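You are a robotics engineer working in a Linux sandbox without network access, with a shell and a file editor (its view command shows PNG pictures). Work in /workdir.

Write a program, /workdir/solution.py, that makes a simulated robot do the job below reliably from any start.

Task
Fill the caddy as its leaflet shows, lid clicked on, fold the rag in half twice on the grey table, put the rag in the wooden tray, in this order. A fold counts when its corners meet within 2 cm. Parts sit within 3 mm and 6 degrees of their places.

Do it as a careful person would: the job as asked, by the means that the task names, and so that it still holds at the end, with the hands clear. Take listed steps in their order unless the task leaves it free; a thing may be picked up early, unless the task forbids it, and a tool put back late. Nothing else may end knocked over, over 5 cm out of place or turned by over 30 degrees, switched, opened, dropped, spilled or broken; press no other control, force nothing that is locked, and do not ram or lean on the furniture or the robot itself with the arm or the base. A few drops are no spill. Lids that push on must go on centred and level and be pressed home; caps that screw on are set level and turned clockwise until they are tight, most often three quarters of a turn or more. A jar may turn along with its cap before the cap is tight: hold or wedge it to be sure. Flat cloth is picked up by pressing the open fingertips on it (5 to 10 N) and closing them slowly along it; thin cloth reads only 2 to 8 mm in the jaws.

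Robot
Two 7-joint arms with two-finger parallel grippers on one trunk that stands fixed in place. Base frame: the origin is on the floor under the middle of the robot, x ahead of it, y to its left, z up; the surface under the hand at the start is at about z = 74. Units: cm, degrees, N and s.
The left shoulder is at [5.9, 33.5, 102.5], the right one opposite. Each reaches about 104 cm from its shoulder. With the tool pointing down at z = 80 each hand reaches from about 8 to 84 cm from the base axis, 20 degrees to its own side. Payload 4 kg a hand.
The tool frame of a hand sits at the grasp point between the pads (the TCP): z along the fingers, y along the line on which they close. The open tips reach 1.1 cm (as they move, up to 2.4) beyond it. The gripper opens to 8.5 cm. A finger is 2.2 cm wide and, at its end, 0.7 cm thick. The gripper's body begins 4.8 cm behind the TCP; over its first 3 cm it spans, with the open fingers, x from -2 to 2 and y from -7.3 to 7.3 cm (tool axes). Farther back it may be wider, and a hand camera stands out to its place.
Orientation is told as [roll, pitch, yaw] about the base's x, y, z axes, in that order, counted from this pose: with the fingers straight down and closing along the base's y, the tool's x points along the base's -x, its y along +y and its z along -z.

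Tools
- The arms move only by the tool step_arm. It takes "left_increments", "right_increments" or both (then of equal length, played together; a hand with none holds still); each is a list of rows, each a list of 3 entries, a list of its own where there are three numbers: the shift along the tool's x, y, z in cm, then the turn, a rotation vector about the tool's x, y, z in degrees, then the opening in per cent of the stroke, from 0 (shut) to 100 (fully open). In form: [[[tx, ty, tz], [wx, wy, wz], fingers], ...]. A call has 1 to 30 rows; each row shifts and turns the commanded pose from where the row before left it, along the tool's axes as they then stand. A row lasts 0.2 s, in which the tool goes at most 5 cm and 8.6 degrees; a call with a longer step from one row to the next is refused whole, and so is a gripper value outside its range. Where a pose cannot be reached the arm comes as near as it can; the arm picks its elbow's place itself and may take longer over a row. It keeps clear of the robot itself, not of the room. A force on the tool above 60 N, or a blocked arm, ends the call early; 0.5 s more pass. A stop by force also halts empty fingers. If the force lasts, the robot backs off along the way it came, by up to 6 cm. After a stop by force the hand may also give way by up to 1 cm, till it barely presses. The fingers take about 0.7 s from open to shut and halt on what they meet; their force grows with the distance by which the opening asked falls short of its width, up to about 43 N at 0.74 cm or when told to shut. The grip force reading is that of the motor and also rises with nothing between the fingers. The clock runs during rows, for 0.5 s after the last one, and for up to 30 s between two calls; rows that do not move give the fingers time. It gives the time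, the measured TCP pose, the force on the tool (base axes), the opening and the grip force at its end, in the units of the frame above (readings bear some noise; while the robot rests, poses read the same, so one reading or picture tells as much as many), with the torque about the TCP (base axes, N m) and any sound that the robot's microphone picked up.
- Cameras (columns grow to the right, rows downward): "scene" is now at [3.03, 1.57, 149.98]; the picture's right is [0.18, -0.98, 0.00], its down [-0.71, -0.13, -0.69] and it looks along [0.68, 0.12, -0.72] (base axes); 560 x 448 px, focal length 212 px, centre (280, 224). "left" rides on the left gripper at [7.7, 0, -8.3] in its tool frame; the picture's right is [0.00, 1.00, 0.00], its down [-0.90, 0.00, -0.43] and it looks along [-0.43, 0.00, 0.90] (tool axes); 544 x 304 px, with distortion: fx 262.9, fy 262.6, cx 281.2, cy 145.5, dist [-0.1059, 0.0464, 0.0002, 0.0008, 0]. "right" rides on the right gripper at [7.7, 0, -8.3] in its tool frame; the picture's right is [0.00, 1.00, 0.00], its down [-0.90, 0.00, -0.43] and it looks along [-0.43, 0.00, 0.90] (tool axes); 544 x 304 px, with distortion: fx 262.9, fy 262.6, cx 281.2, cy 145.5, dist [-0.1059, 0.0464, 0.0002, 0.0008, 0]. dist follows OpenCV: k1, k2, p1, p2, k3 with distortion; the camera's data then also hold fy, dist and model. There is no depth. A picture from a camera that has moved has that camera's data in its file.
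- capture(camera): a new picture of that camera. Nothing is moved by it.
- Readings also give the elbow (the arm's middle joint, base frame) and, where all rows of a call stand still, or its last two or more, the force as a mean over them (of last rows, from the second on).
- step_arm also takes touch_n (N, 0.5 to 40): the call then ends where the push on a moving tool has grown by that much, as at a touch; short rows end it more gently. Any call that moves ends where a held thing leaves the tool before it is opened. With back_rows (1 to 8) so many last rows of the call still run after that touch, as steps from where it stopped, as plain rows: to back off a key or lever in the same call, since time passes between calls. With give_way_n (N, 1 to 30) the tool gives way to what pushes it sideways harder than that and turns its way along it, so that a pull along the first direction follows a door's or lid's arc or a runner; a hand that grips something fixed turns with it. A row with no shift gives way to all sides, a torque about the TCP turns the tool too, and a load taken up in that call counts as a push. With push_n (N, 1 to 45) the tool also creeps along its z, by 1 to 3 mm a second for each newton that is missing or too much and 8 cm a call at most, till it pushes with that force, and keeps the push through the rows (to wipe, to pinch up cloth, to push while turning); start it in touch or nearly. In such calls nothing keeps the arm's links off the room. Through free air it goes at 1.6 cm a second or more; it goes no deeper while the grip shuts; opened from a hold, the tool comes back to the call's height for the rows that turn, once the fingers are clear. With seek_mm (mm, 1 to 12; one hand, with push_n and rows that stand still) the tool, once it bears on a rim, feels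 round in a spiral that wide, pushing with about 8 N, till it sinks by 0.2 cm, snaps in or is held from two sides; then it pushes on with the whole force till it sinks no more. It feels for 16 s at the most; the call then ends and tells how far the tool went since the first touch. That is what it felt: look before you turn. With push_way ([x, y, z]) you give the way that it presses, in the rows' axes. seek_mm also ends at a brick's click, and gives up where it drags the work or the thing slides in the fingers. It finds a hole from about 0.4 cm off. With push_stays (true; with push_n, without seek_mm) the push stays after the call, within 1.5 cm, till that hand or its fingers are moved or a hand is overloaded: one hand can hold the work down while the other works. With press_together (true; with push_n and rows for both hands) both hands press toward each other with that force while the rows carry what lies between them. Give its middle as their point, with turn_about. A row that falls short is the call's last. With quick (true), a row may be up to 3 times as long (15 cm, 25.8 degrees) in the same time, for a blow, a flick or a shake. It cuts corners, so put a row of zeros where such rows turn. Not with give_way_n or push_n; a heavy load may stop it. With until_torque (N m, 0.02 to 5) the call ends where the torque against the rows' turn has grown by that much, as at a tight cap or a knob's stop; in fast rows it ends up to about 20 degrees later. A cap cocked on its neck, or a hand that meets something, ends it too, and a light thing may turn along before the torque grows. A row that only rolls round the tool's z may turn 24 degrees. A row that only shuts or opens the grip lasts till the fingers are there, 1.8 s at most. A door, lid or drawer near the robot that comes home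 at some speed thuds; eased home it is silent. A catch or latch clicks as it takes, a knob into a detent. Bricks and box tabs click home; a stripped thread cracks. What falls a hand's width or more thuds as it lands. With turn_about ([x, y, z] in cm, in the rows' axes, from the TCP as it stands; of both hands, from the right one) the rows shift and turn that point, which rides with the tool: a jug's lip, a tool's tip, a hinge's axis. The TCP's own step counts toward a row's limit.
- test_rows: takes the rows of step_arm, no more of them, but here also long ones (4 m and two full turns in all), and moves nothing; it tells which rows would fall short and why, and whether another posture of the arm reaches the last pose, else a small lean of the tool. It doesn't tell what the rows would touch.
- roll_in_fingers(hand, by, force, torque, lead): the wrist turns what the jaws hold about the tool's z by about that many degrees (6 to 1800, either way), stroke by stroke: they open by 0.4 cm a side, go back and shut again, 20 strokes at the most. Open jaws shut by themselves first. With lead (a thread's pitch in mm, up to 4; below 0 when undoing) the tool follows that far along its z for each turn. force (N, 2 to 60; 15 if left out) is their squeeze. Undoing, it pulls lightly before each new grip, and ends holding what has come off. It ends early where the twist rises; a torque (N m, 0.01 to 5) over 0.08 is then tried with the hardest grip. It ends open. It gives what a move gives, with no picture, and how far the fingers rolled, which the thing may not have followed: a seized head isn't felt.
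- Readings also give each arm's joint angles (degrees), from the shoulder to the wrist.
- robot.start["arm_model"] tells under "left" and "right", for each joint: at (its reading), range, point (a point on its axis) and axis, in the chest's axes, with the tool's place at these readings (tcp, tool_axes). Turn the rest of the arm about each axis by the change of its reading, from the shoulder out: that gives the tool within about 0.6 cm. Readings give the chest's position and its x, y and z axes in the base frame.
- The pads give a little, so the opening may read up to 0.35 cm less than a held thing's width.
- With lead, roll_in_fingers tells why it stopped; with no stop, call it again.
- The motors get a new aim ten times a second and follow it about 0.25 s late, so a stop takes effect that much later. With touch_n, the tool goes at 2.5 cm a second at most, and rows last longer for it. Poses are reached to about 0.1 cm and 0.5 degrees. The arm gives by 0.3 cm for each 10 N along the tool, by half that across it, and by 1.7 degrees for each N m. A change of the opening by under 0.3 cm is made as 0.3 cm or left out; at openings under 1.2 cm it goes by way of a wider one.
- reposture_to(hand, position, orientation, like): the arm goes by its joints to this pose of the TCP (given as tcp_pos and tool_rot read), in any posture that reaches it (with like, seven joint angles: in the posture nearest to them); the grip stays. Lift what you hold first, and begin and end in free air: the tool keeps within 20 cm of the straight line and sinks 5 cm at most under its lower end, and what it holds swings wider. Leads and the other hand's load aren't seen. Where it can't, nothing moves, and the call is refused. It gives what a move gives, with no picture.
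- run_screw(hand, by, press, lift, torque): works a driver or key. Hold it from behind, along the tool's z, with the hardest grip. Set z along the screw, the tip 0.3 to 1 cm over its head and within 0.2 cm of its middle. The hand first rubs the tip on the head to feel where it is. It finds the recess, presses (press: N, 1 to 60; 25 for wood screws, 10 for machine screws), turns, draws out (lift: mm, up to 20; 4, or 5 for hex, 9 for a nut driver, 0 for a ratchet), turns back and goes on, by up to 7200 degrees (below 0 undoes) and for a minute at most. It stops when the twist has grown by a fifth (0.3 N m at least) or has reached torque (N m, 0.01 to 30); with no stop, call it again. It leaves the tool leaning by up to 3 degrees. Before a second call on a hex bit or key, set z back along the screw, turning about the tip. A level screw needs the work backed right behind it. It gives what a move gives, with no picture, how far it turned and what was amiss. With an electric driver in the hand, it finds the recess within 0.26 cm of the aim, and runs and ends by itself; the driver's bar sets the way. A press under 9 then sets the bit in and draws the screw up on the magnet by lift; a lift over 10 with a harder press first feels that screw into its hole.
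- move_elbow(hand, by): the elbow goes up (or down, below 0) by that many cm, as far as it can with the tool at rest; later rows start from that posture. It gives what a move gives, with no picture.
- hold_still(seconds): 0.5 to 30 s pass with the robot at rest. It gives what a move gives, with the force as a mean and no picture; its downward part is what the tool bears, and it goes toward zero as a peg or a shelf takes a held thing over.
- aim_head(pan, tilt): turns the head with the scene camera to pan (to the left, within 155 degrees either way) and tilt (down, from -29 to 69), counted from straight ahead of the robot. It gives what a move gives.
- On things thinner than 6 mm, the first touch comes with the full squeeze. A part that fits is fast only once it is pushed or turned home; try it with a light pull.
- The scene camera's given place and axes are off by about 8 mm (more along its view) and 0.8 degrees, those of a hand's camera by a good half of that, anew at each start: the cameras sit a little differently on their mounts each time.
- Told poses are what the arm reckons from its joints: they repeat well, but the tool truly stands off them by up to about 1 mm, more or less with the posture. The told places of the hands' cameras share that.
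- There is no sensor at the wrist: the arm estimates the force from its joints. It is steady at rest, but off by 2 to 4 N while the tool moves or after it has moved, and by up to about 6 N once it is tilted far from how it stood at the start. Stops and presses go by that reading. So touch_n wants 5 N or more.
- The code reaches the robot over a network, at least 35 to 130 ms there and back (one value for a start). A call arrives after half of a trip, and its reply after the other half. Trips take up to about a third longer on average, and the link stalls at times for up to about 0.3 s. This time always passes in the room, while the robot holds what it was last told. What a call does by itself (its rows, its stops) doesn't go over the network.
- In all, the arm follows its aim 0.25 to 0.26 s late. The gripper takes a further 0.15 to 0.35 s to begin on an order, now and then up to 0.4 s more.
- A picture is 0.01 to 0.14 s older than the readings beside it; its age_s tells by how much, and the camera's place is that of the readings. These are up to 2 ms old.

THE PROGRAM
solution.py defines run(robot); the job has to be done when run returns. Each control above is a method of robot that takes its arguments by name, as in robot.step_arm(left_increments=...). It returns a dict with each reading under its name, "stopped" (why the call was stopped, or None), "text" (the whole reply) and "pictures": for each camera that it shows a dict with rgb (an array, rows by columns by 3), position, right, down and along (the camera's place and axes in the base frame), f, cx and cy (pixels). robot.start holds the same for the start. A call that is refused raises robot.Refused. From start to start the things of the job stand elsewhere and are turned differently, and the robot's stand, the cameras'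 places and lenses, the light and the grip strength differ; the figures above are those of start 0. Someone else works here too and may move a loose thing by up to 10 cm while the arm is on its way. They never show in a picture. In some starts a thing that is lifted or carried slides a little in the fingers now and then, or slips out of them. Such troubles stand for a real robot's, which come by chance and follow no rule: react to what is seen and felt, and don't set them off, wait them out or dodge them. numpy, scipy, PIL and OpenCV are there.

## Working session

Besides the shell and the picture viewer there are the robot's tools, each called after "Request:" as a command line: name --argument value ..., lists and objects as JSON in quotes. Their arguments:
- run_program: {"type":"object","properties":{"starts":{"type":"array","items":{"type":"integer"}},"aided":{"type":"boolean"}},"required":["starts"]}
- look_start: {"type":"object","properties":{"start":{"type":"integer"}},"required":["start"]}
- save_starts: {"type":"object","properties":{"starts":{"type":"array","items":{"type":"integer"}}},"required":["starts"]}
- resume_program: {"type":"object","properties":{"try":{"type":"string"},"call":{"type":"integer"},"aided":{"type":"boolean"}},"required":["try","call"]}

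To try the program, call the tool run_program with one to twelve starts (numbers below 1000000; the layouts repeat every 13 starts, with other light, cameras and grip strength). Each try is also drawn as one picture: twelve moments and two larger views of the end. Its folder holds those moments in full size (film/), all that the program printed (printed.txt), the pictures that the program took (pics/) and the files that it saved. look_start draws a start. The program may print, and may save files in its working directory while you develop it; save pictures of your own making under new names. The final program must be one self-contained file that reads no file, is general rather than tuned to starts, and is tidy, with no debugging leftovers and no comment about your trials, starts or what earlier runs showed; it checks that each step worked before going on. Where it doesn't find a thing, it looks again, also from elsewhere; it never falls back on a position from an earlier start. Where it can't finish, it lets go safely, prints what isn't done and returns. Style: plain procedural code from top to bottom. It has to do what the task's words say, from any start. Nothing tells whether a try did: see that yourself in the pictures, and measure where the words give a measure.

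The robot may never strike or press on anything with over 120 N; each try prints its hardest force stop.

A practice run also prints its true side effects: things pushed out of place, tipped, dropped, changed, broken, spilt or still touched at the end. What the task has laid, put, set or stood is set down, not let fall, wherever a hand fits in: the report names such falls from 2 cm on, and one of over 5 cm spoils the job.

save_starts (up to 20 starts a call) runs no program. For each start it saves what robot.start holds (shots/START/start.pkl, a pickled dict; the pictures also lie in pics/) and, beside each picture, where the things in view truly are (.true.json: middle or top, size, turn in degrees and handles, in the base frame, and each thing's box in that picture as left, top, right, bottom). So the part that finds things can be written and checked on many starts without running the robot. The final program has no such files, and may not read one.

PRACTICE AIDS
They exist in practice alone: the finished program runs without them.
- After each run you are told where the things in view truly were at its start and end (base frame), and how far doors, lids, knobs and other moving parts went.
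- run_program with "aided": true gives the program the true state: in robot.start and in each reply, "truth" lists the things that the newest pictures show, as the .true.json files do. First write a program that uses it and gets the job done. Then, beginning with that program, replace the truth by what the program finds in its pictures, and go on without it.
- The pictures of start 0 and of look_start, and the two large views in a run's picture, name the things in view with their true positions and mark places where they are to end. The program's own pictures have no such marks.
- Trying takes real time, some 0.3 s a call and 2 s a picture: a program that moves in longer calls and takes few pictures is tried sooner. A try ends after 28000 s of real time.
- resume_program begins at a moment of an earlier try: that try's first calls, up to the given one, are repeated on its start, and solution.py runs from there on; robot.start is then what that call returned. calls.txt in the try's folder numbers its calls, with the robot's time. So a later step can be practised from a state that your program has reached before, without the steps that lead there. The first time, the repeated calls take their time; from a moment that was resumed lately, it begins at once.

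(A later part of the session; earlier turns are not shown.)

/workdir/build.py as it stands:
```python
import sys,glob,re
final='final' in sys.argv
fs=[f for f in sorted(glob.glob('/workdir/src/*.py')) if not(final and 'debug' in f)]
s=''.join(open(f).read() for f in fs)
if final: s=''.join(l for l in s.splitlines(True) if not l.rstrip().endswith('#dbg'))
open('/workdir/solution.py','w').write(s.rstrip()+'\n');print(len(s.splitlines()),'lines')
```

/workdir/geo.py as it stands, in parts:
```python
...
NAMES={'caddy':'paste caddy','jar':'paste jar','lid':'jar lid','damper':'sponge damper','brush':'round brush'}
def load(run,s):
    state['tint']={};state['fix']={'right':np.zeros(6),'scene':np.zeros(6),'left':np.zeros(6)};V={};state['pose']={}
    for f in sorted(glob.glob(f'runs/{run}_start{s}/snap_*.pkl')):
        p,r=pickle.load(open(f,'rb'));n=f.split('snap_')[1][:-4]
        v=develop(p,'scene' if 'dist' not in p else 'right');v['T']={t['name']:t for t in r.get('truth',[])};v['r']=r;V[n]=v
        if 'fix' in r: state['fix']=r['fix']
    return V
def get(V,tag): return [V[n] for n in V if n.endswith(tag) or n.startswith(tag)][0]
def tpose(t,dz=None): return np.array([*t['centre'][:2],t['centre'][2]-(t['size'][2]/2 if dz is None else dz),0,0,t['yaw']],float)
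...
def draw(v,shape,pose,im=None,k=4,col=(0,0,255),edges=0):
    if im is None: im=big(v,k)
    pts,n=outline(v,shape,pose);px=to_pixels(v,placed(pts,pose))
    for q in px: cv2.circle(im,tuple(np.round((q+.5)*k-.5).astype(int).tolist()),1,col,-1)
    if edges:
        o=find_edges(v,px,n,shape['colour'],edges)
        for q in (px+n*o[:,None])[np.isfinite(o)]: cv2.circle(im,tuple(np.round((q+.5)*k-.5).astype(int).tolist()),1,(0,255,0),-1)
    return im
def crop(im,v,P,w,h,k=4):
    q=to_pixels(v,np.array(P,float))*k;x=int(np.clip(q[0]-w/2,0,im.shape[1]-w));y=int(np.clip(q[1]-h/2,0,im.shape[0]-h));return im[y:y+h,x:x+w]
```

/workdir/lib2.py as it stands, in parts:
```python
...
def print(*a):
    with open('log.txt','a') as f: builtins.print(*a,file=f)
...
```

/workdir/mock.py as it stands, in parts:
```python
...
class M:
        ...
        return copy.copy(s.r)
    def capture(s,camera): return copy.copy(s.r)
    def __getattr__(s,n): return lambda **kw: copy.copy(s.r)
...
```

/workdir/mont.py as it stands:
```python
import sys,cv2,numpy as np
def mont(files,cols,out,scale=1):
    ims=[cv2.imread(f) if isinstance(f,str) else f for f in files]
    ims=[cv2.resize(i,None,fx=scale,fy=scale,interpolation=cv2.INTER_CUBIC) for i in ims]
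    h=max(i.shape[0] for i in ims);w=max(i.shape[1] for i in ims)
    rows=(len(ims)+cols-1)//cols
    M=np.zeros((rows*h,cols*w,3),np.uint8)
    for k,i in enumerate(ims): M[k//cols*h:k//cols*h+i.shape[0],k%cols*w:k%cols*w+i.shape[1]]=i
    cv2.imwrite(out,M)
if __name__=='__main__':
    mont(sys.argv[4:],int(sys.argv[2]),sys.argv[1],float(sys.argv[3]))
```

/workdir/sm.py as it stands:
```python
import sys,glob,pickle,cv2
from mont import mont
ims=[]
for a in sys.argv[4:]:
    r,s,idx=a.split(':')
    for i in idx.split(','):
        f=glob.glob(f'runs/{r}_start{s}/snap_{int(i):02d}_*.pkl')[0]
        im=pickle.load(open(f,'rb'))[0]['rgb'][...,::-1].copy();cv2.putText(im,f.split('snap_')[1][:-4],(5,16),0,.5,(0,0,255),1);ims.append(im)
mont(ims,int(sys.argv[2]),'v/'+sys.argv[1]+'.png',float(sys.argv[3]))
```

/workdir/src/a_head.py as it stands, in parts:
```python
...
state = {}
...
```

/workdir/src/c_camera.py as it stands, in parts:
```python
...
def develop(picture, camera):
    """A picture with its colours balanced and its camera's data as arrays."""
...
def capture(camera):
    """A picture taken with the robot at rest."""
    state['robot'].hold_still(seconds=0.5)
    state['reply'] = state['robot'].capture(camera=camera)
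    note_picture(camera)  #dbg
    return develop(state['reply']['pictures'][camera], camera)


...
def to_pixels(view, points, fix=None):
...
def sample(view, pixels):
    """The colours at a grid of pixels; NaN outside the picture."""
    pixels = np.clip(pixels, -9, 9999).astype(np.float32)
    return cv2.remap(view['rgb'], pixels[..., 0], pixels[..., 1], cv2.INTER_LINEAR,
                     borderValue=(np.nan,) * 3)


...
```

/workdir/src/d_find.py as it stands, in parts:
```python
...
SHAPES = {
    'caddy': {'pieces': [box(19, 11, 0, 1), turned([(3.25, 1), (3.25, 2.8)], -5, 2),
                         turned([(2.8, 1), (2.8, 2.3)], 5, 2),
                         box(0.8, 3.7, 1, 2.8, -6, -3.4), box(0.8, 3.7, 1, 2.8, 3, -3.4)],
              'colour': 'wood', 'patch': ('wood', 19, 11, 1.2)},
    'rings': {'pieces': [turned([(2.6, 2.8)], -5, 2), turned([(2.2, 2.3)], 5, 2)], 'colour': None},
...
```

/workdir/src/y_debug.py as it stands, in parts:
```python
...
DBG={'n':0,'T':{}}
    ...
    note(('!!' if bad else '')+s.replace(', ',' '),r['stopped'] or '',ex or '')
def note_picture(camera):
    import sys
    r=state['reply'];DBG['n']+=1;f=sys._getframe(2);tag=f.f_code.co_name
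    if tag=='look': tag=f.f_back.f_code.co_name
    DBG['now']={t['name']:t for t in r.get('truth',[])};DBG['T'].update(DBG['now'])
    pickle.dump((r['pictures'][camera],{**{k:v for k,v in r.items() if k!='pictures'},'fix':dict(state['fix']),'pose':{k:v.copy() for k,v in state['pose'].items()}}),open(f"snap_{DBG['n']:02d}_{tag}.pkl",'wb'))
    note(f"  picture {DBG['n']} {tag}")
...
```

Request:
run_program --starts '[40,47,39]' --aided true

```text
start 40: the program crashed; ended at 19 s after 4 calls; force stops 0; side effects: none; picture: runs/030_start40/film.png
truly, at the start (base frame, cm): paste caddy middle [46.6, -33.9, 75.4], turned 108.0 degrees; paste jar middle [66.6, -29.0, 77.0], turned 3.0 degrees; sponge damper middle [69.1, -40.0, 75.7], turned -18.0 degrees; round brush middle [59.5, -38.6, 75.9], turned -86.0 degrees; jar lid middle [70.6, -48.4, 74.7], turned 173.0 degrees; rag middle [56.9, -2.7, 74.1], its own corners [[40.3, 15.1, 74.1], [42.6, -21.0, 74.1], [72.6, -20.0, 74.1], [70.3, 16.2, 74.3]], 100% lying open; grey table top [65.3, -4.0, 74.0], turned -90.0 degrees; wooden tray top [54.3, 31.5, 74.5], turned -90.0 degrees; brush rest middle [59.2, -37.1, 74.9], turned -86.0 degrees; leaflet middle [83.3, -3.4, 87.3], turned -89.0 degrees; wooden tray middle [54.3, 31.5, 75.5], turned -90.0 degrees
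truly, at the end (base frame, cm): paste caddy middle [46.6, -33.9, 75.4], turned 108.0 degrees; paste jar middle [66.6, -29.0, 77.0], turned 3.0 degrees; sponge damper middle [69.1, -40.0, 75.7], turned -18.0 degrees; round brush middle [59.5, -38.6, 75.9], turned -86.0 degrees; jar lid middle [70.6, -48.4, 74.7], turned 173.0 degrees; rag middle [56.9, -2.7, 74.1], its own corners [[40.3, 15.1, 74.1], [42.6, -21.0, 74.1], [72.6, -20.0, 74.1], [70.3, 16.2, 74.3]], 100% lying open; grey table top [65.3, -4.0, 74.0], turned -90.0 degrees; wooden tray top [54.3, 31.5, 74.5], turned -90.0 degrees; brush rest middle [59.2, -37.1, 74.9], turned -86.0 degrees; wooden tray middle [54.3, 31.5, 75.5], turned -90.0 degrees
Traceback (most recent call last):
  File "solution.py", line 818, in run
    fill_caddy()
    ~~~~~~~~~~^^
  File "solution.py", line 750, in fill_caddy
    survey(['caddy'], views)
    ~~~~~~^^^^^^^^^^^^^^^^^^
  File "solution.py", line 425, in survey
    views.append(look(state['middle'] + [x, y, 0], yaw, 55))
                 ~~~~^^^^^^^^^^^^^^^^^^^^^^^^^^^^^^^^^^^^^^
  File "solution.py", line 374, in look
    travel(*within_reach('right', target, pointing(yaw, pitch), CAMERA + distance * about(Y, -15.5) @ Z))
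    ~~~~~~^^^^^^^^^^^^^^^^^^^^^^^^^^^^^^^^^^^^^^^^^^^^^^^^^^^^^^^^^^^^^^^^^^^^^^^^^^^^^^^^^^^^^^^^^^^^^^^
  File "solution.py", line 160, in travel
    here, axes_here = tool('right')
                      ~~~~^^^^^^^^^
  File "solution.py", line 57, in tool
    turn = Rotation.from_euler('xyz', state['reply'][hand + '_tool_rot'], degrees=True)
                                      ~~~~~~~~~~~~~~^^^^^^^^^^^^^^^^^^^^
KeyError: 'right_tool_rot'

start 47: the program crashed; ended at 19 s after 4 calls; force stops 0; side effects: none; picture: runs/030_start47/film.png
truly, at the start (base frame, cm): paste caddy middle [46.1, -33.7, 75.4], turned 92.0 degrees; paste jar middle [72.5, -24.0, 77.0], turned 106.0 degrees; sponge damper middle [58.5, -22.7, 75.7], turned -50.0 degrees; round brush middle [64.3, -35.4, 75.9], turned -94.0 degrees; jar lid middle [85.3, -22.6, 74.7], turned 16.0 degrees; rag middle [56.3, 2.5, 74.1], its own corners [[40.9, 21.4, 74.1], [40.8, -14.8, 74.1], [70.8, -15.8, 74.1], [70.9, 20.4, 74.3]], 100% lying open; grey table top [65.3, 1.0, 74.0], turned -90.0 degrees; wooden tray top [54.3, 36.5, 74.5], turned -90.0 degrees; brush rest middle [64.3, -33.9, 74.9], turned -94.0 degrees; wooden tray middle [54.3, 36.5, 75.5], turned -90.0 degrees; leaflet middle [83.0, 8.5, 87.3], turned -92.0 degrees
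truly, at the end (base frame, cm): paste caddy middle [46.1, -33.7, 75.4], turned 92.0 degrees; paste jar middle [72.5, -24.0, 77.0], turned 106.0 degrees; sponge damper middle [58.5, -22.7, 75.7], turned -50.0 degrees; round brush middle [64.3, -35.4, 75.9], turned -94.0 degrees; jar lid middle [85.3, -22.6, 74.7], turned 16.0 degrees; rag middle [56.3, 2.5, 74.1], its own corners [[40.9, 21.4, 74.1], [40.8, -14.8, 74.1], [70.8, -15.8, 74.1], [70.9, 20.4, 74.3]], 100% lying open; grey table top [65.3, 1.0, 74.0], turned -90.0 degrees; wooden tray top [54.3, 36.5, 74.5], turned -90.0 degrees; brush rest middle [64.3, -33.9, 74.9], turned -94.0 degrees; wooden tray middle [54.3, 36.5, 75.5], turned -90.0 degrees
Traceback (most recent call last):
  File "solution.py", line 818, in run
    fill_caddy()
    ~~~~~~~~~~^^
  File "solution.py", line 750, in fill_caddy
    survey(['caddy'], views)
    ~~~~~~^^^^^^^^^^^^^^^^^^
  File "solution.py", line 425, in survey
    views.append(look(state['middle'] + [x, y, 0], yaw, 55))
                 ~~~~^^^^^^^^^^^^^^^^^^^^^^^^^^^^^^^^^^^^^^
  File "solution.py", line 374, in look
    travel(*within_reach('right', target, pointing(yaw, pitch), CAMERA + distance * about(Y, -15.5) @ Z))
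    ~~~~~~^^^^^^^^^^^^^^^^^^^^^^^^^^^^^^^^^^^^^^^^^^^^^^^^^^^^^^^^^^^^^^^^^^^^^^^^^^^^^^^^^^^^^^^^^^^^^^^
  File "solution.py", line 160, in travel
    here, axes_here = tool('right')
                      ~~~~^^^^^^^^^
  File "solution.py", line 57, in tool
    turn = Rotation.from_euler('xyz', state['reply'][hand + '_tool_rot'], degrees=True)
                                      ~~~~~~~~~~~~~~^^^^^^^^^^^^^^^^^^^^
KeyError: 'right_tool_rot'

start 39: the program crashed; ended at 17 s after 4 calls; force stops 0; side effects: none; picture: runs/030_start39/film.png
truly, at the start (base frame, cm): paste caddy middle [49.2, -24.7, 75.4], turned -88.0 degrees; paste jar middle [71.3, -11.2, 77.0], turned 64.0 degrees; sponge damper middle [70.8, -19.3, 75.7], turned -79.0 degrees; round brush middle [60.2, -26.9, 75.9], turned -76.0 degrees; jar lid middle [80.4, -25.3, 74.7], turned -108.0 degrees; rag middle [59.5, 10.2, 74.1], its own corners [[44.0, 29.0, 74.1], [44.1, -7.2, 74.1], [74.1, -8.0, 74.1], [74.0, 28.2, 74.3]], 100% lying open; grey table top [70.3, 11.0, 74.0], turned -90.0 degrees; wooden tray top [59.3, 46.5, 74.5], turned -90.0 degrees; brush rest middle [59.7, -25.4, 74.9], turned -76.0 degrees; wooden tray middle [59.3, 46.5, 75.5], turned -90.0 degrees; leaflet middle [88.9, 11.3, 87.3], turned -91.0 degrees
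truly, at the end (base frame, cm): paste caddy middle [49.2, -24.7, 75.4], turned -88.0 degrees; paste jar middle [71.3, -11.2, 77.0], turned 64.0 degrees; sponge damper middle [70.8, -19.3, 75.7], turned -79.0 degrees; round brush middle [60.2, -26.9, 75.9], turned -76.0 degrees; jar lid middle [80.4, -25.3, 74.7], turned -108.0 degrees; rag middle [59.5, 10.2, 74.1], its own corners [[44.0, 29.0, 74.1], [44.1, -7.2, 74.1], [74.1, -8.0, 74.1], [74.0, 28.2, 74.3]], 100% lying open; grey table top [70.3, 11.0, 74.0], turned -90.0 degrees; wooden tray top [59.3, 46.5, 74.5], turned -90.0 degrees; brush rest middle [59.7, -25.4, 74.9], turned -76.0 degrees
Traceback (most recent call last):
  File "solution.py", line 818, in run
    fill_caddy()
    ~~~~~~~~~~^^
  File "solution.py", line 750, in fill_caddy
    survey(['caddy'], views)
    ~~~~~~^^^^^^^^^^^^^^^^^^
  File "solution.py", line 425, in survey
    views.append(look(state['middle'] + [x, y, 0], yaw, 55))
                 ~~~~^^^^^^^^^^^^^^^^^^^^^^^^^^^^^^^^^^^^^^
  File "solution.py", line 374, in look
    travel(*within_reach('right', target, pointing(yaw, pitch), CAMERA + distance * about(Y, -15.5) @ Z))
    ~~~~~~^^^^^^^^^^^^^^^^^^^^^^^^^^^^^^^^^^^^^^^^^^^^^^^^^^^^^^^^^^^^^^^^^^^^^^^^^^^^^^^^^^^^^^^^^^^^^^^
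  File "solution.py", line 160, in travel
    here, axes_here = tool('right')
                      ~~~~^^^^^^^^^
  File "solution.py", line 57, in tool
    turn = Rotation.from_euler('xyz', state['reply'][hand + '_tool_rot'], degrees=True)
                                      ~~~~~~~~~~~~~~^^^^^^^^^^^^^^^^^^^^
KeyError: 'right_tool_rot'
```

```bash
cd /workdir && python3 - <<'EOF'
s=open('src/c_camera.py').read()
s=s.replace('''    state['robot'].hold_still(seconds=0.5)
    state['reply'] = state['robot'].capture(camera=camera)
    note_picture(camera)  #dbg
    return develop(state['reply']['pictures'][camera], camera)
''','''    state['reply'] = state['robot'].hold_still(seconds=0.5)
    reply = state['robot'].capture(camera=camera)
    note_picture(camera, reply)  #dbg
    return develop(reply['pictures'][camera], camera)
''')
open('src/c_camera.py','w').write(s)
s=open('src/y_debug.py').read()
s=s.replace("def note_picture(camera):","def note_picture(camera,r):").replace("r=state['reply'];DBG['n']+=1","r={**state['reply'],**r};DBG['n']+=1")
open('src/y_debug.py','w').write(s)
s=open('mock.py').read()
s=s.replace("def capture(s,camera): return copy.copy(s.r)","def capture(s,camera): return {'pictures':s.r['pictures'],'truth':s.truth}")
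open('mock.py','w').write(s)
EOF
python3 build.py && python3 mock.py 4 2>&1 | tail -1; grep -l leaflet shots/*/pics/*.true.json | head -30; grep -h -A12 '"leaflet"' shots/*/pics/*.true.json | tr -d ' \n' | head -c 1500; head -c 600 runs/030_start40/calls.txt; ls runs/030_start40
```

```text
824 lines
mock ok 4 75.8
shots/1/pics/000_left.true.json
shots/1/pics/000_right.true.json
shots/1/pics/000_scene.true.json
shots/10/pics/000_left.true.json
shots/10/pics/000_right.true.json
shots/10/pics/000_scene.true.json
shots/11/pics/000_left.true.json
shots/11/pics/000_right.true.json
shots/11/pics/000_scene.true.json
shots/12/pics/000_left.true.json
shots/12/pics/000_right.true.json
shots/12/pics/000_scene.true.json
shots/3/pics/000_left.true.json
shots/3/pics/000_right.true.json
shots/3/pics/000_scene.true.json
shots/6/pics/000_left.true.json
shots/6/pics/000_right.true.json
shots/6/pics/000_scene.true.json
shots/7/pics/000_left.true.json
shots/7/pics/000_right.true.json
shots/7/pics/000_scene.true.json
shots/8/pics/000_left.true.json
shots/8/pics/000_right.true.json
shots/8/pics/000_scene.true.json
shots/9/pics/000_left.true.json
shots/9/pics/000_right.true.json
shots/9/pics/000_scene.true.json
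{"time_s":0.0,"things":[{"name":"pastecaddy","centre":[46.6,-33.9,75.4],"size":[19.0,11.0,2.8],"yaw":108.0,"tilt":0,"foot_top_z":[74.0,76.8],"box":[-3,23,90,141]},{"name":"pastejar","centre":[66.6,-29.0,77.0],"size":[5.0,5.0,6.0],"yaw":3.0,"tilt":0,"foot_top_z":[74.0,80.0],"box":[45,201,105,253]},{"name":"spongedamper","centre":[69.1,-39.9,75.7],"size":[4.2,4.2,3.4],"yaw":-18.0,"tilt":0,"foot_top_z":[74.0,77.4],"box":[-1,215,44,246]},{"name":"roundbrush","centre":[59.5,-38.5,75.9],"size":[15.0,1.4,1.4],"yaw":-86.0,"tilt":15,"foot_top_z":[75.0,76.7],"box":[-1,175,54,188]},{"name":"jarlid","centre":[70.6,-48.4,74.7],"size":[5.2,5.2,1.4],"yaw":173.0,"tilt":0,"foot_top_z":[74.0,75.4],"box":[-2,229,2,241]},{"name":"rag","centre":[56.9,-2.7,74.1],"corners":[[72.6,-19.9,74.1],[70.3,16.2,74.3],[40.3,15.1,74.1],[42.6,-21.0,74.1]],"top_z":74.3,"own_corners":[[40.3,15.1,74.1],[42.6,-21.0,74.1],[72.6,-19.9,74.1],[70.3,16.2,74.3]],"lies_open":1.0,"box":[90,39,390,242]},{"name":"greytable","top":[65.3,-4.0,74.0],"size":[102.0,58.0],"yaw":-90.0},{"name":"woodentray","top":[54.3,31.5,74.5],"size":[21.6,25.6],"yaw":-90.0},{"name":"brushrest","centre":[59.2,-37.1,74.9],"size":[11.0,3.6,1.9],"yaw":-86.0,"tilt":0,"foot_top_z":[74.0,75.9],"box":[-1,163,61,191]},{"name":"woodentray","centre":[54.3,31.5,75.5],"size":[23.0,27.0,3.0],"yaw":-90.0,"tilt":0,"foot_top_z":[74.0,77.0],"box":[394,44,566,233]},{"name":"leaflet","centre":[83.3,-3.4,87.3],"size":[42.0,19.3,26.5],"yaw":-89.0,"tilt":0,"foot_top_1 8.9 s reposture_to
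2 17.7 s reposture_to
3 18.9 s hold_still
4 19.0 s capture
calls.txt
film
film.png
log.txt
pics
printed.txt
snap_01_run.pkl
solution.py
```

Request:
run_program --starts '[40,47]' --aided true

```text
start 40: the program ran to its end; ended at 551 s after 320 calls; force stops 0; side effects: none; picture: runs/031_start40/film.png
truly, at the start (base frame, cm): paste caddy middle [46.6, -33.9, 75.4], turned 108.0 degrees; paste jar middle [66.6, -29.0, 77.0], turned 3.0 degrees; sponge damper middle [69.1, -40.0, 75.7], turned -18.0 degrees; round brush middle [59.5, -38.6, 75.9], turned -86.0 degrees; jar lid middle [70.6, -48.4, 74.7], turned 173.0 degrees; rag middle [56.9, -2.7, 74.1], its own corners [[40.3, 15.1, 74.1], [42.6, -21.0, 74.1], [72.6, -20.0, 74.1], [70.3, 16.2, 74.3]], 100% lying open; grey table top [65.3, -4.0, 74.0], turned -90.0 degrees; wooden tray top [54.3, 31.5, 74.5], turned -90.0 degrees; brush rest middle [59.2, -37.1, 74.9], turned -86.0 degrees; leaflet middle [83.3, -3.4, 87.3], turned -89.0 degrees; wooden tray middle [54.3, 31.5, 75.5], turned -90.0 degrees
truly, at the end (base frame, cm): paste caddy middle [46.3, -36.0, 75.4], turned 102.0 degrees; paste jar middle [45.4, -41.2, 78.0], turned 104.0 degrees; sponge damper middle [43.2, -31.6, 76.7], turned -58.0 degrees; round brush middle [59.5, -38.6, 75.9], turned -86.0 degrees; jar lid middle [45.4, -41.2, 80.8], turned -172.0 degrees; rag middle [56.9, -2.7, 74.1], its own corners [[40.3, 15.1, 74.1], [42.6, -21.0, 74.1], [72.6, -20.0, 74.1], [70.3, 16.2, 74.3]], 100% lying open; grey table top [65.3, -4.0, 74.0], turned -90.0 degrees; wooden tray top [54.3, 31.5, 74.5], turned -90.0 degrees; wooden tray middle [54.3, 31.5, 75.5], turned -90.0 degrees
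Trying again: the damper cannot be measured

start 47: the program ran to its end; ended at 168 s after 86 calls; force stops 0; side effects: none; picture: runs/031_start47/film.png
truly, at the start (base frame, cm): paste caddy middle [46.1, -33.7, 75.4], turned 92.0 degrees; paste jar middle [72.5, -24.0, 77.0], turned 106.0 degrees; sponge damper middle [58.5, -22.7, 75.7], turned -50.0 degrees; round brush middle [64.3, -35.4, 75.9], turned -94.0 degrees; jar lid middle [85.3, -22.6, 74.7], turned 16.0 degrees; rag middle [56.3, 2.5, 74.1], its own corners [[40.9, 21.4, 74.1], [40.8, -14.8, 74.1], [70.8, -15.8, 74.1], [70.9, 20.4, 74.3]], 100% lying open; grey table top [65.3, 1.0, 74.0], turned -90.0 degrees; wooden tray top [54.3, 36.5, 74.5], turned -90.0 degrees; brush rest middle [64.3, -33.9, 74.9], turned -94.0 degrees; wooden tray middle [54.3, 36.5, 75.5], turned -90.0 degrees; leaflet middle [83.0, 8.5, 87.3], turned -92.0 degrees
truly, at the end (base frame, cm): paste caddy middle [46.1, -33.7, 75.4], turned 91.0 degrees; paste jar middle [58.3, -34.6, 76.5], turned 92.0 degrees; sponge damper middle [58.5, -22.7, 75.7], turned -50.0 degrees; round brush middle [64.3, -35.4, 75.9], turned -94.0 degrees; jar lid middle [85.3, -22.6, 74.7], turned 16.0 degrees; rag middle [56.3, 2.5, 74.1], its own corners [[40.9, 21.4, 74.1], [40.8, -14.8, 74.1], [70.8, -15.8, 74.1], [70.9, 20.4, 74.3]], 100% lying open; grey table top [65.3, 1.0, 74.0], turned -90.0 degrees; wooden tray top [54.3, 36.5, 74.5], turned -90.0 degrees; brush rest middle [64.3, -33.9, 74.9], turned -94.0 degrees; wooden tray middle [54.3, 36.5, 75.5], turned -90.0 degrees
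Trying again: stopped in row 5 (right hand): it sank and bears again, or is held from two sides; the commanded pose is now the measured one
Trying again: stopped in row 5 (right hand): it sank and bears again, or is held from two sides; the commanded pose is now the measured one
Trying again: stopped in row 5 (right hand): it sank and bears again, or is held from two sides; the commanded pose is now the measured one
```

```bash
cd /workdir && grep -hE '^(=|!!)' runs/031_start40/log.txt | cut -c1-150 | sed 's/np.float64//g; s/  */ /g' | head -75; echo; grep -hE '^(=|!!)' runs/031_start47/log.txt | cut -c1-230 | sed 's/np.float64//g; s/  */ /g'
```

```text
== start 40
= middle [57. -1.14 74. ] [56.9, -2.7, 74.1]
= survey caddy 2 0.93
= calib [-0.52 0.28 0.55 0.17 -0.38 0.08] [0.71 0.88 0.67 0.86 0.99] [(1.0), (0.39), (0.96), (0.26), np.fl
= fit 6 caddy calib 0.00 err [-0.05 -0.01 0. ] 0.1
= survey jar 2 0.4
= survey lid 2 0.99
= survey damper 2 0.76
= survey brush 2 0.99
= survey jar 3 0.4
= survey jar 4 0.41
= fit 9 jar label 0.19 err [-11.58 -20.99 0. ] -3.0
= plan jar [ -2.59 190. 26. 298.07]
= fit 10 jar 0.35 err [22.96 -4.44 1.49] -3.0
= fit 10 jar True 0.23 err [24.92 -4.73 0. ] -3.0
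= survey jar 2 0.4
= survey jar 3 0.4
= survey jar 4 0.4
= survey jar 5 0.82
= fit 16 jar label 0.98 err [0. 0.02 0. ] -3.0
= fit 17 jar label 1.00 err [-0.01 0.04 0. ] -3.0
= fit 17 jar yaw 52.71 err [-0.06 -0.24 0. ] -1.0
= plan jar [ 3.3 162. 0. 268.07]
= fit 18 jar 1.00 err [0.04 0.04 0. ] -1.0
= fit 19 jar held 0.92 err [0.01 0.06 0.21] 0.1 slip [-0.09 -0.02 -0.02]
= fit 19 caddy 0.51 err [0.05 0.01 0. ] -0.1
= touch jar [ 0.06 -0.02 0.18] [2.1, -0.1, -0.4] False
= fit 20 caddy 0.38 err [0.07 0.02 0. ] 0.1
= fit 20 jar 1.00 err [-0.05 0.01 -0.11] -0.1
= fit 21 jar label 1.00 err [-0.11 0.05 -0.11] -0.1
= fit 22 jar label 0.94 err [-0.16 0.03 -0.11] -0.1
= fit 22 jar yaw 62.94 err [-0.04 0.03 -0.11] 0.0
= check jar [ 0.03 -0.14 -0.11] -0.1
= plan lid [ 3.55 150. 0. 170. ]
= fit 23 lid 1.00 err [ 0.01 -0.07 0. ] -173.0
= fit 24 lid held 0.79 err [ 0.05 -0.02 0.19] -83.9 slip [-0.01 0.07 -0.01]
= fit 24 caddy 0.68 err [-0.05 0.03 0. ] 0.1
= touch lid [0.01 0. 0.29] [-0.7, 0.0, 0.2] False
= press 25 [ 0.1 -0.03 -0.04] True
= fit 25 caddy 0.91 err [ 0.07 -0.01 0. ] 0.0
= fit 25 lid 1.00 err [0.05 0. 0.14] -83.9
= check lid [-0.07 -0.03 0.14] 0.1
= plan damper [ 3.5 170. 0. 150. ]
= fit 26 damper 0.78 err [ 0.04 -0.08 0. ] 18.0
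= fit 27 damper held 0.48 err [ 0.09 -0.03 0.15] 146.0 slip [-0.02 0.04 0.13]
= fit 27 caddy 0.70 err [0.01 0.02 0. ] 0.1
= touch damper [0.01 0.02 0.17] [0.8, 0.8, -0.9] True
= fit 28 caddy 0.53 err [ 0.09 -0.02 0. ] 0.1
= fit 28 damper 0.56 err [-0.31 0.08 -1. ] 147.1
= check damper [-0.45 0.09 -1. ] -0.0
= plan damper [ 3.38 248.1 0. 158.1 ]
= fit 29 damper 0.45 err [-0.79 -0.07 -1. ] 147.1
= fit 29 damper True 0.46 err [-0.8 -0.07 -1. ] 39.0
= survey damper 2 0.95
= plan damper [ 3.35 250. 0. 150. ]
= fit 32 damper 0.48 err [-0.76 -0.09 -1. ] 39.0
= fit 32 damper True 0.46 err [-0.79 -0.1 -1. ] 39.0
= survey damper 2 0.95
= plan damper [ 3.35 250. 0. 150. ]
= fit 35 damper 0.48 err [-0.76 -0.13 -1. ] 39.0
= fit 35 damper True 0.50 err [-0.76 -0.12 -1. ] 39.0
= survey damper 2 0.94
= plan damper [ 3.35 250. 0. 150. ]
= fit 38 damper 0.52 err [-0.74 -0.09 -1. ] 39.0
= fit 39 damper held 0.58 err [ 0.17 -0.04 0.58] -114.9 slip [0.9 0.04 0.58]
= fit 39 caddy 0.72 err [0.03 0.05 0. ] 0.6
= touch damper [0.02 0.06 0.6 ] [0.3, -0.6, -0.4] True
= SEEK damper [ 0.34 -0.26 0.59] elbow: [28.41, -20.2, 135.7]
= fit 40 damper held 0.59 err [ 0.15 -0.01 0.51] -113.4 slip [-0.19 0.01 -0.6 ]
= fit 40 caddy 0.72 err [-0.02 0.09 0. ] -0.1
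= touch damper [0.11 0.03 0.52] [0.3, 0.1, 0.2] True
= SEEK damper [ 0.55 -0.27 0.52] ow: [28.59, -21.11, 135.91]
= fit 41 caddy 0.54 err [0.09 0.02 0. ] 0.2
= fit 41 damper 0.78 err [-0.28 0.03 -1. ] -115.1
= check damper [-0.26 0.15 -1. ] -0.3

== start 47
= middle [55.37 0.73 74. ] [56.3, 2.5, 74.1]
= survey caddy 2 0.96
= calib [ 0.04 0.16 0.17 0.38 0.16 -0.06] [0.78 0.97 0.74 0.96 1. ] [(1.0), (0.44), (1.0), (0.32), (0.92), (0.29)]
= fit 6 caddy calib 0.00 err [-0.05 0.02 0. ] -0.4
= survey jar 2 0.52
= survey lid 2 0.97
= survey damper 2 0.92
= survey brush 2 0.99
= fit 7 jar label 0.98 err [-0.07 0.05 0. ] -106.0
= fit 8 jar label 1.00 err [0.08 0.02 0. ] -106.0
= fit 8 jar yaw 2.76 err [-0.01 -0.14 0. ] -1.0
= plan jar [ 2.27 55. -8. 41.57]
= fit 9 jar 1.00 err [-0.07 0.06 0. ] -1.0
= fit 10 jar held 0.83 err [0.06 0.01 0.14] -1.4 slip [0.05 0.08 0.12]
= fit 10 caddy 0.52 err [-0.18 -0.12 0. ] -0.6
= touch jar [-0.11 -0.03 1.77] [-1.8, 2.6, -0.4] False
!! t=86.8 {'push_n': 10 'seek_mm': 5 'push_way': [0.13917310096006544 0.0 0.9902680687415703]} | r [44.01 -39.18 80.44] [0.0 -7.9 41.5] F[-4.0 2.4 0.4] w4.96 J[18 36 46 123 -56 40 -70] stopped in row 5 (right hand): it sank and b
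!! again jar stopped in row 5 (right hand): it sank and bears again, or is held from two sides; the commanded pose is now the measured one
= plan jar [ 2.13 55. -8. 41.44]
= fit 11 jar 1.00 err [-0.01 0.03 0. ] -6.0
= fit 12 jar held 0.83 err [0.04 0.05 0.11] -6.6 slip [0.02 0.03 0.08]
= fit 12 caddy 0.52 err [-0.17 -0.18 0. ] 0.3
= touch jar [ 0.09 -0.04 1.72] [-2.7, 1.3, 1.8] False
!! t=124.5 {'push_n': 10 'seek_mm': 5 'push_way': [0.1391731009600654 0.0 0.9902680687415701]} | r [44.03 -39.15 80.47] [0.1 -8.2 41.1] F[-2.5 1.8 -0.2] w4.87 J[16 36 44 123 -55 39 -72] stopped in row 5 (right hand): it sank and 
!! again jar stopped in row 5 (right hand): it sank and bears again, or is held from two sides; the commanded pose is now the measured one
= plan jar [ 2.04 55. -8. 41.29]
= fit 13 jar 1.00 err [0. 0.06 0. ] -6.0
= fit 14 jar held 0.85 err [0.16 0.05 0.15] -6.7 slip [-0.02 -0. 0.06]
= fit 14 caddy 0.52 err [-0.16 -0.23 0. ] 0.1
= touch jar [ 0. -0.1 1.81] [-2.8, 2.0, 0.9] False
!! t=163.9 {'push_n': 10 'seek_mm': 5 'push_way': [0.1391731009600654 0.0 0.9902680687415701]} | r [44.05 -39.04 80.52] [0.1 -7.8 41.4] F[-1.9 1.0 2.4] w4.87 J[16 35 42 123 -53 38 -74] stopped in row 5 (right hand): it sank and b
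!! again jar stopped in row 5 (right hand): it sank and bears again, or is held from two sides; the commanded pose is now the measured one
!! t=167.2 | r [57.58 -31.98 83.42] [0.1 -7.4 47.8] F[-2.2 1.6 -0.5] w4.12 J[24 44 44 96 -45 54 -94] stopped in row 9 (right hand): the held thing left the tool; the commanded pose is now the measured one ['stopped in row 9 (rig
!! GAVE UP stopped in row 9 (right hand): the held thing left the tool; the commanded pose is now the measured one
= END jar [ 3.89 -14.18 -1.5 ] 1.0 lid [ 15.41 -41.39 -6.1 ] damper [ 5.78 -14.59 -1. ] brush [ -2.02 -14.77 -0.7 ] 175.0
```

```bash
cd /workdir && tail -12 runs/031_start47/log.txt | cut -c1-220; ls runs/031_start47 runs/031_start47/film | tr '\n' ' '; rm -f v/a.png; python3 sm.py a 3 1 031:40:2,3,8,26,27,28 031:47:2,10,15
```

```text
= fit 14 caddy  0.52 err [-0.16 -0.23  0.  ] 0.1
  t=155.0  | r [44.28 -39.12 87.9] [0.1 -8.0 40.9] F[-2.4 1.8 -3.2] w4.87 J[24 27 52 118 -40 48 -86]  
  t=156.4  | r [44.39 -39.07 82.68] [0.1 -8.0 41.4] F[-1.3 2.0 -0.3] w4.87 J[18 33 46 121 -49 42 -77]  
  t=157.8 {'touch_n': 6} | r [44.34 -39.19 82.13] [0.1 -8.0 41.4] F[-2.8 2.0 0.9] w4.87 J[17 34 45 121 -50 41 -76] stopped in row 4 (right hand): the force on the tool changed by as much as was asked; the commanded pose 
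= touch jar [ 0.   -0.1   1.81] [-2.8, 2.0, 0.9] False
!!  t=163.9 {'push_n': 10 'seek_mm': 5 'push_way': [0.1391731009600654 0.0 0.9902680687415701]} | r [44.05 -39.04 80.52] [0.1 -7.8 41.4] F[-1.9 1.0 2.4] w4.87 J[16 35 42 123 -53 38 -74] stopped in row 5 (right hand): it 
!! again jar stopped in row 5 (right hand): it sank and bears again, or is held from two sides; the commanded pose is now the measured one
  t=165.1  | r [44.07 -39.04 83.53] [0.1 -7.9 41.4] F[-1.1 3.3 -3.8] w4.87 J[19 32 46 121 -47 42 -79]  
!!  t=167.2  | r [57.58 -31.98 83.42] [0.1 -7.4 47.8] F[-2.2 1.6 -0.5] w4.12 J[24 44 44 96 -45 54 -94] stopped in row 9 (right hand): the held thing left the tool; the commanded pose is now the measured one ['stopped in 
!! GAVE UP stopped in row 9 (right hand): the held thing left the tool; the commanded pose is now the measured one
  picture 15 run
= END jar [  3.89 -14.18  -1.5 ] 1.0 lid [ 15.41 -41.39  -6.1 ] damper [  5.78 -14.59  -1.  ] brush [ -2.02 -14.77  -0.7 ] 175.0
runs/031_start47: calls.txt film film.png log.txt pics printed.txt snap_01_run.pkl snap_02_survey.pkl snap_03_survey.pkl snap_04_calibrate.pkl snap_05_calibrate.pkl snap_06_calibrate.pkl snap_07_read_label.pkl snap_08_read_label.pkl snap_09_hover_over.pkl snap_10_line_up.pkl snap_11_hover_over.pkl snap_12_line_up.pkl snap_13_hover_over.pkl snap_14_line_up.pkl snap_15_run.pkl solution.py  runs/031_start47/film: 00_0s.png 01_18s.png 02_30s.png 03_44s.png 04_60s.png 05_75s.png 06_92s.png 07_105s.png 08_125s.png 09_140s.png 10_167s.png 11_168s.png 
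```

View /workdir/v/a.png

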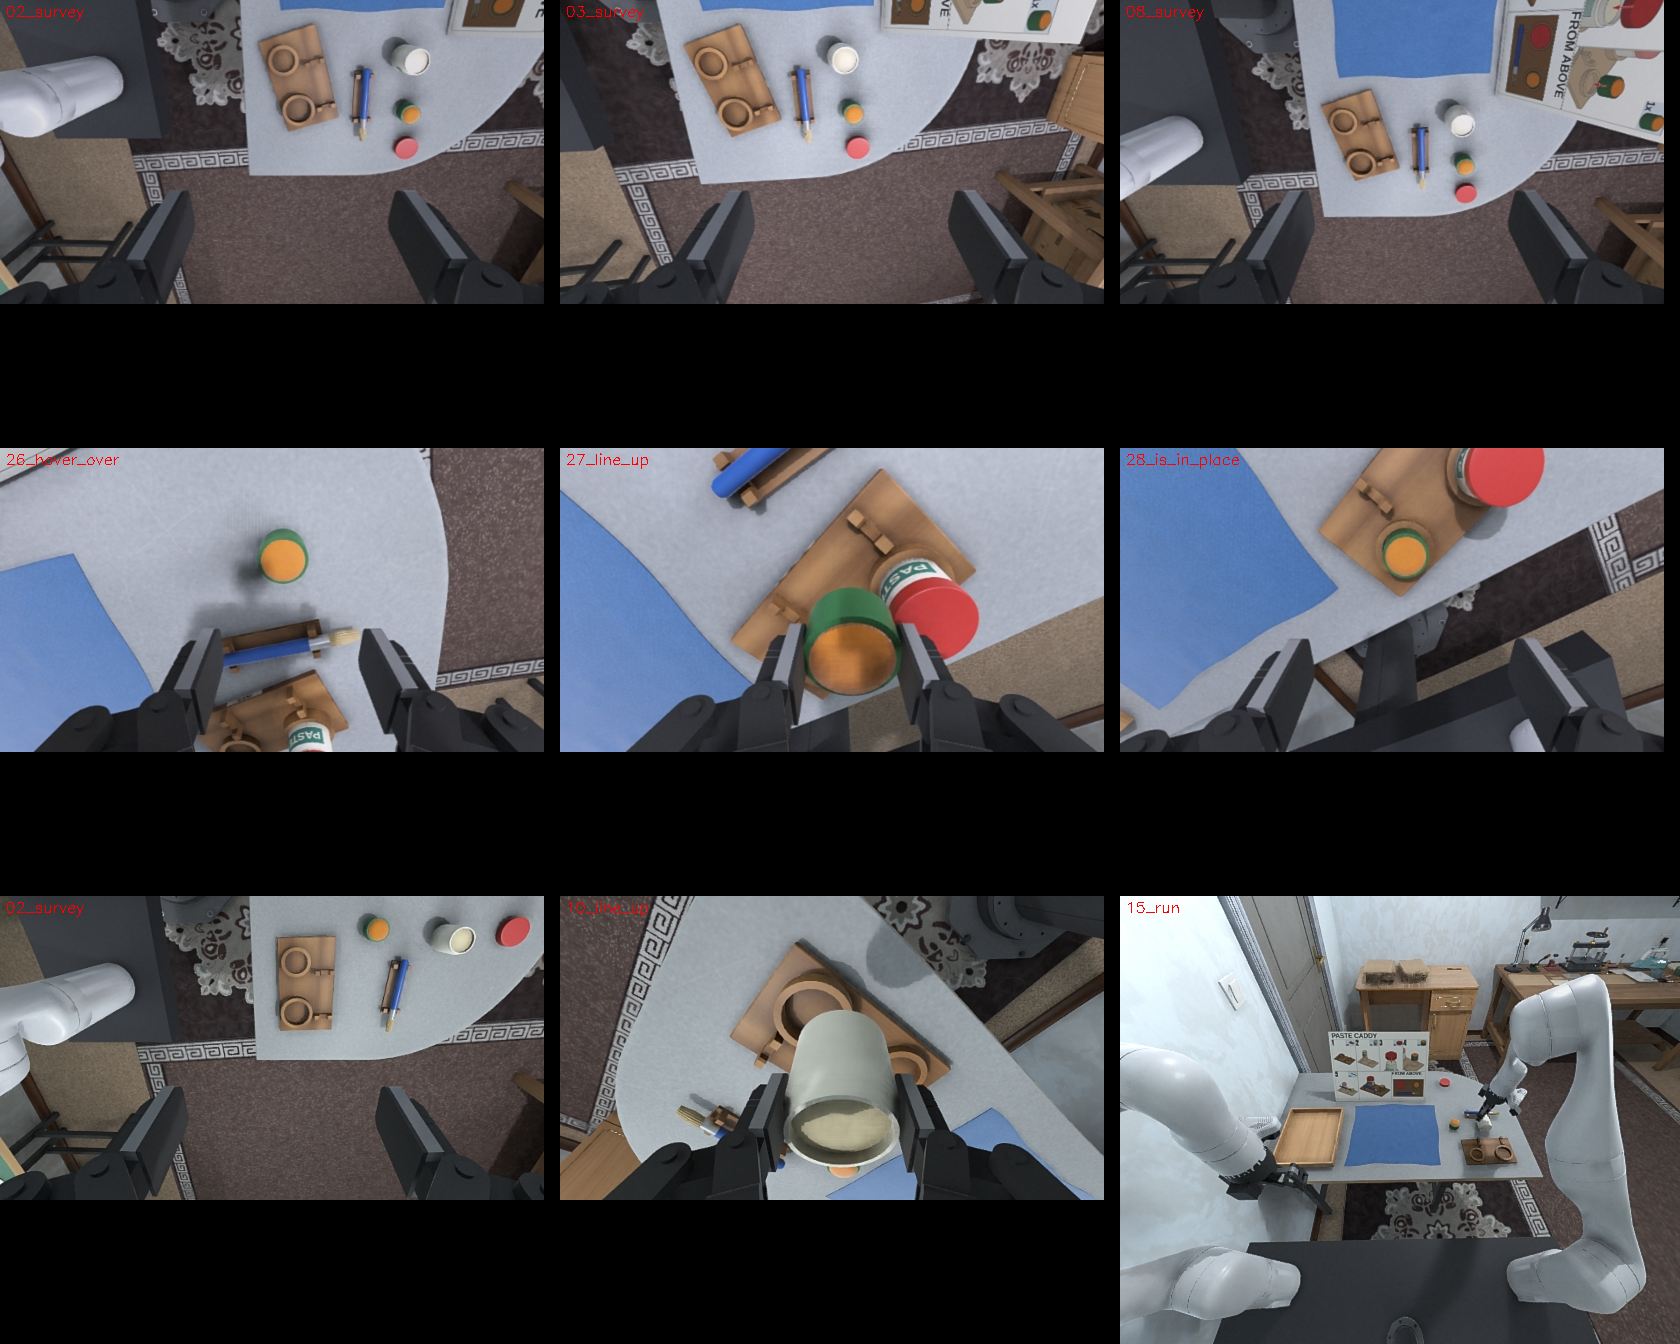

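```bash
cd /workdir && cat > g8.py <<'EOF'
from geo import *
rows=[]
for s,L in ((47,[('10','caddy')]),(40,[('19','caddy')])):
    V=load('031',s)
    for n,name in L:
        v=get(V,n);t=v['T'][NAMES[name]];rows.append(crop(draw(v,SHAPES[name],tpose(t),k=3,edges=5),v,t['centre'],810,600,3))
r2=[]
for n in ('26','27','28'):
    v=get(V,n);t=v['T']['sponge damper'];r2.append(crop(draw(v,SHAPES['damper'],tpose(t),k=4,edges=5),v,t['centre'],540,540,4))
cv2.imwrite('v/a.png',np.vstack([np.hstack(rows),np.hstack(r2)]))
for n in ('02','03','08'):
    v=get(V,n);t=tpose(v['T']['paste jar']);print(state['tint']['right'],sample(v,to_pixels(v,(t[:3]+[[0,0,5.6],[1,0,5.6],[0,1,5.6],[6,0,0],[0,-6,0]])[None])).round().tolist())
EOF
rm -f v/a.png; python3 g8.py; python3 - <<'EOF'
import json,glob
for s in range(13):
    for t in json.load(open(f'/workdir/shots/{s}/pics/000_scene.true.json'))['things']:
        if t['name']=='leaflet': print(s,t['centre'],t['yaw'],end='; ')
EOF
```

```text
[0.97 1.   1.08] [[[230.0, 220.0, 208.0], [231.0, 220.0, 205.0], [231.0, 220.0, 204.0], [175.0, 173.0, 171.0], [156.0, 157.0, 157.0]]]
[0.97 1.   1.08] [[[257.0, 244.0, 218.0], [257.0, 244.0, 221.0], [254.0, 240.0, 212.0], [198.0, 198.0, 197.0], [178.0, 178.0, 178.0]]]
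[0.97 1.   1.08] [[[240.0, 230.0, 216.0], [241.0, 230.0, 217.0], [241.0, 230.0, 218.0], [183.0, 183.0, 183.0], [166.0, 167.0, 167.0]]]
1 [83.3, -3.4, 87.3] -89.0; 3 [83.9, 7.4, 87.3] -91.0; 6 [72.6, 1.4, 87.3] -87.0; 7 [77.3, -3.6, 87.3] -91.0; 8 [83.0, 8.5, 87.3] -92.0; 9 [84.2, 18.6, 87.3] -87.0; 10 [77.8, 0.9, 87.3] -91.0; 11 [72.6, 8.0, 87.3] -89.0; 12 [83.6, 7.9, 87.3] -89.0; 
```

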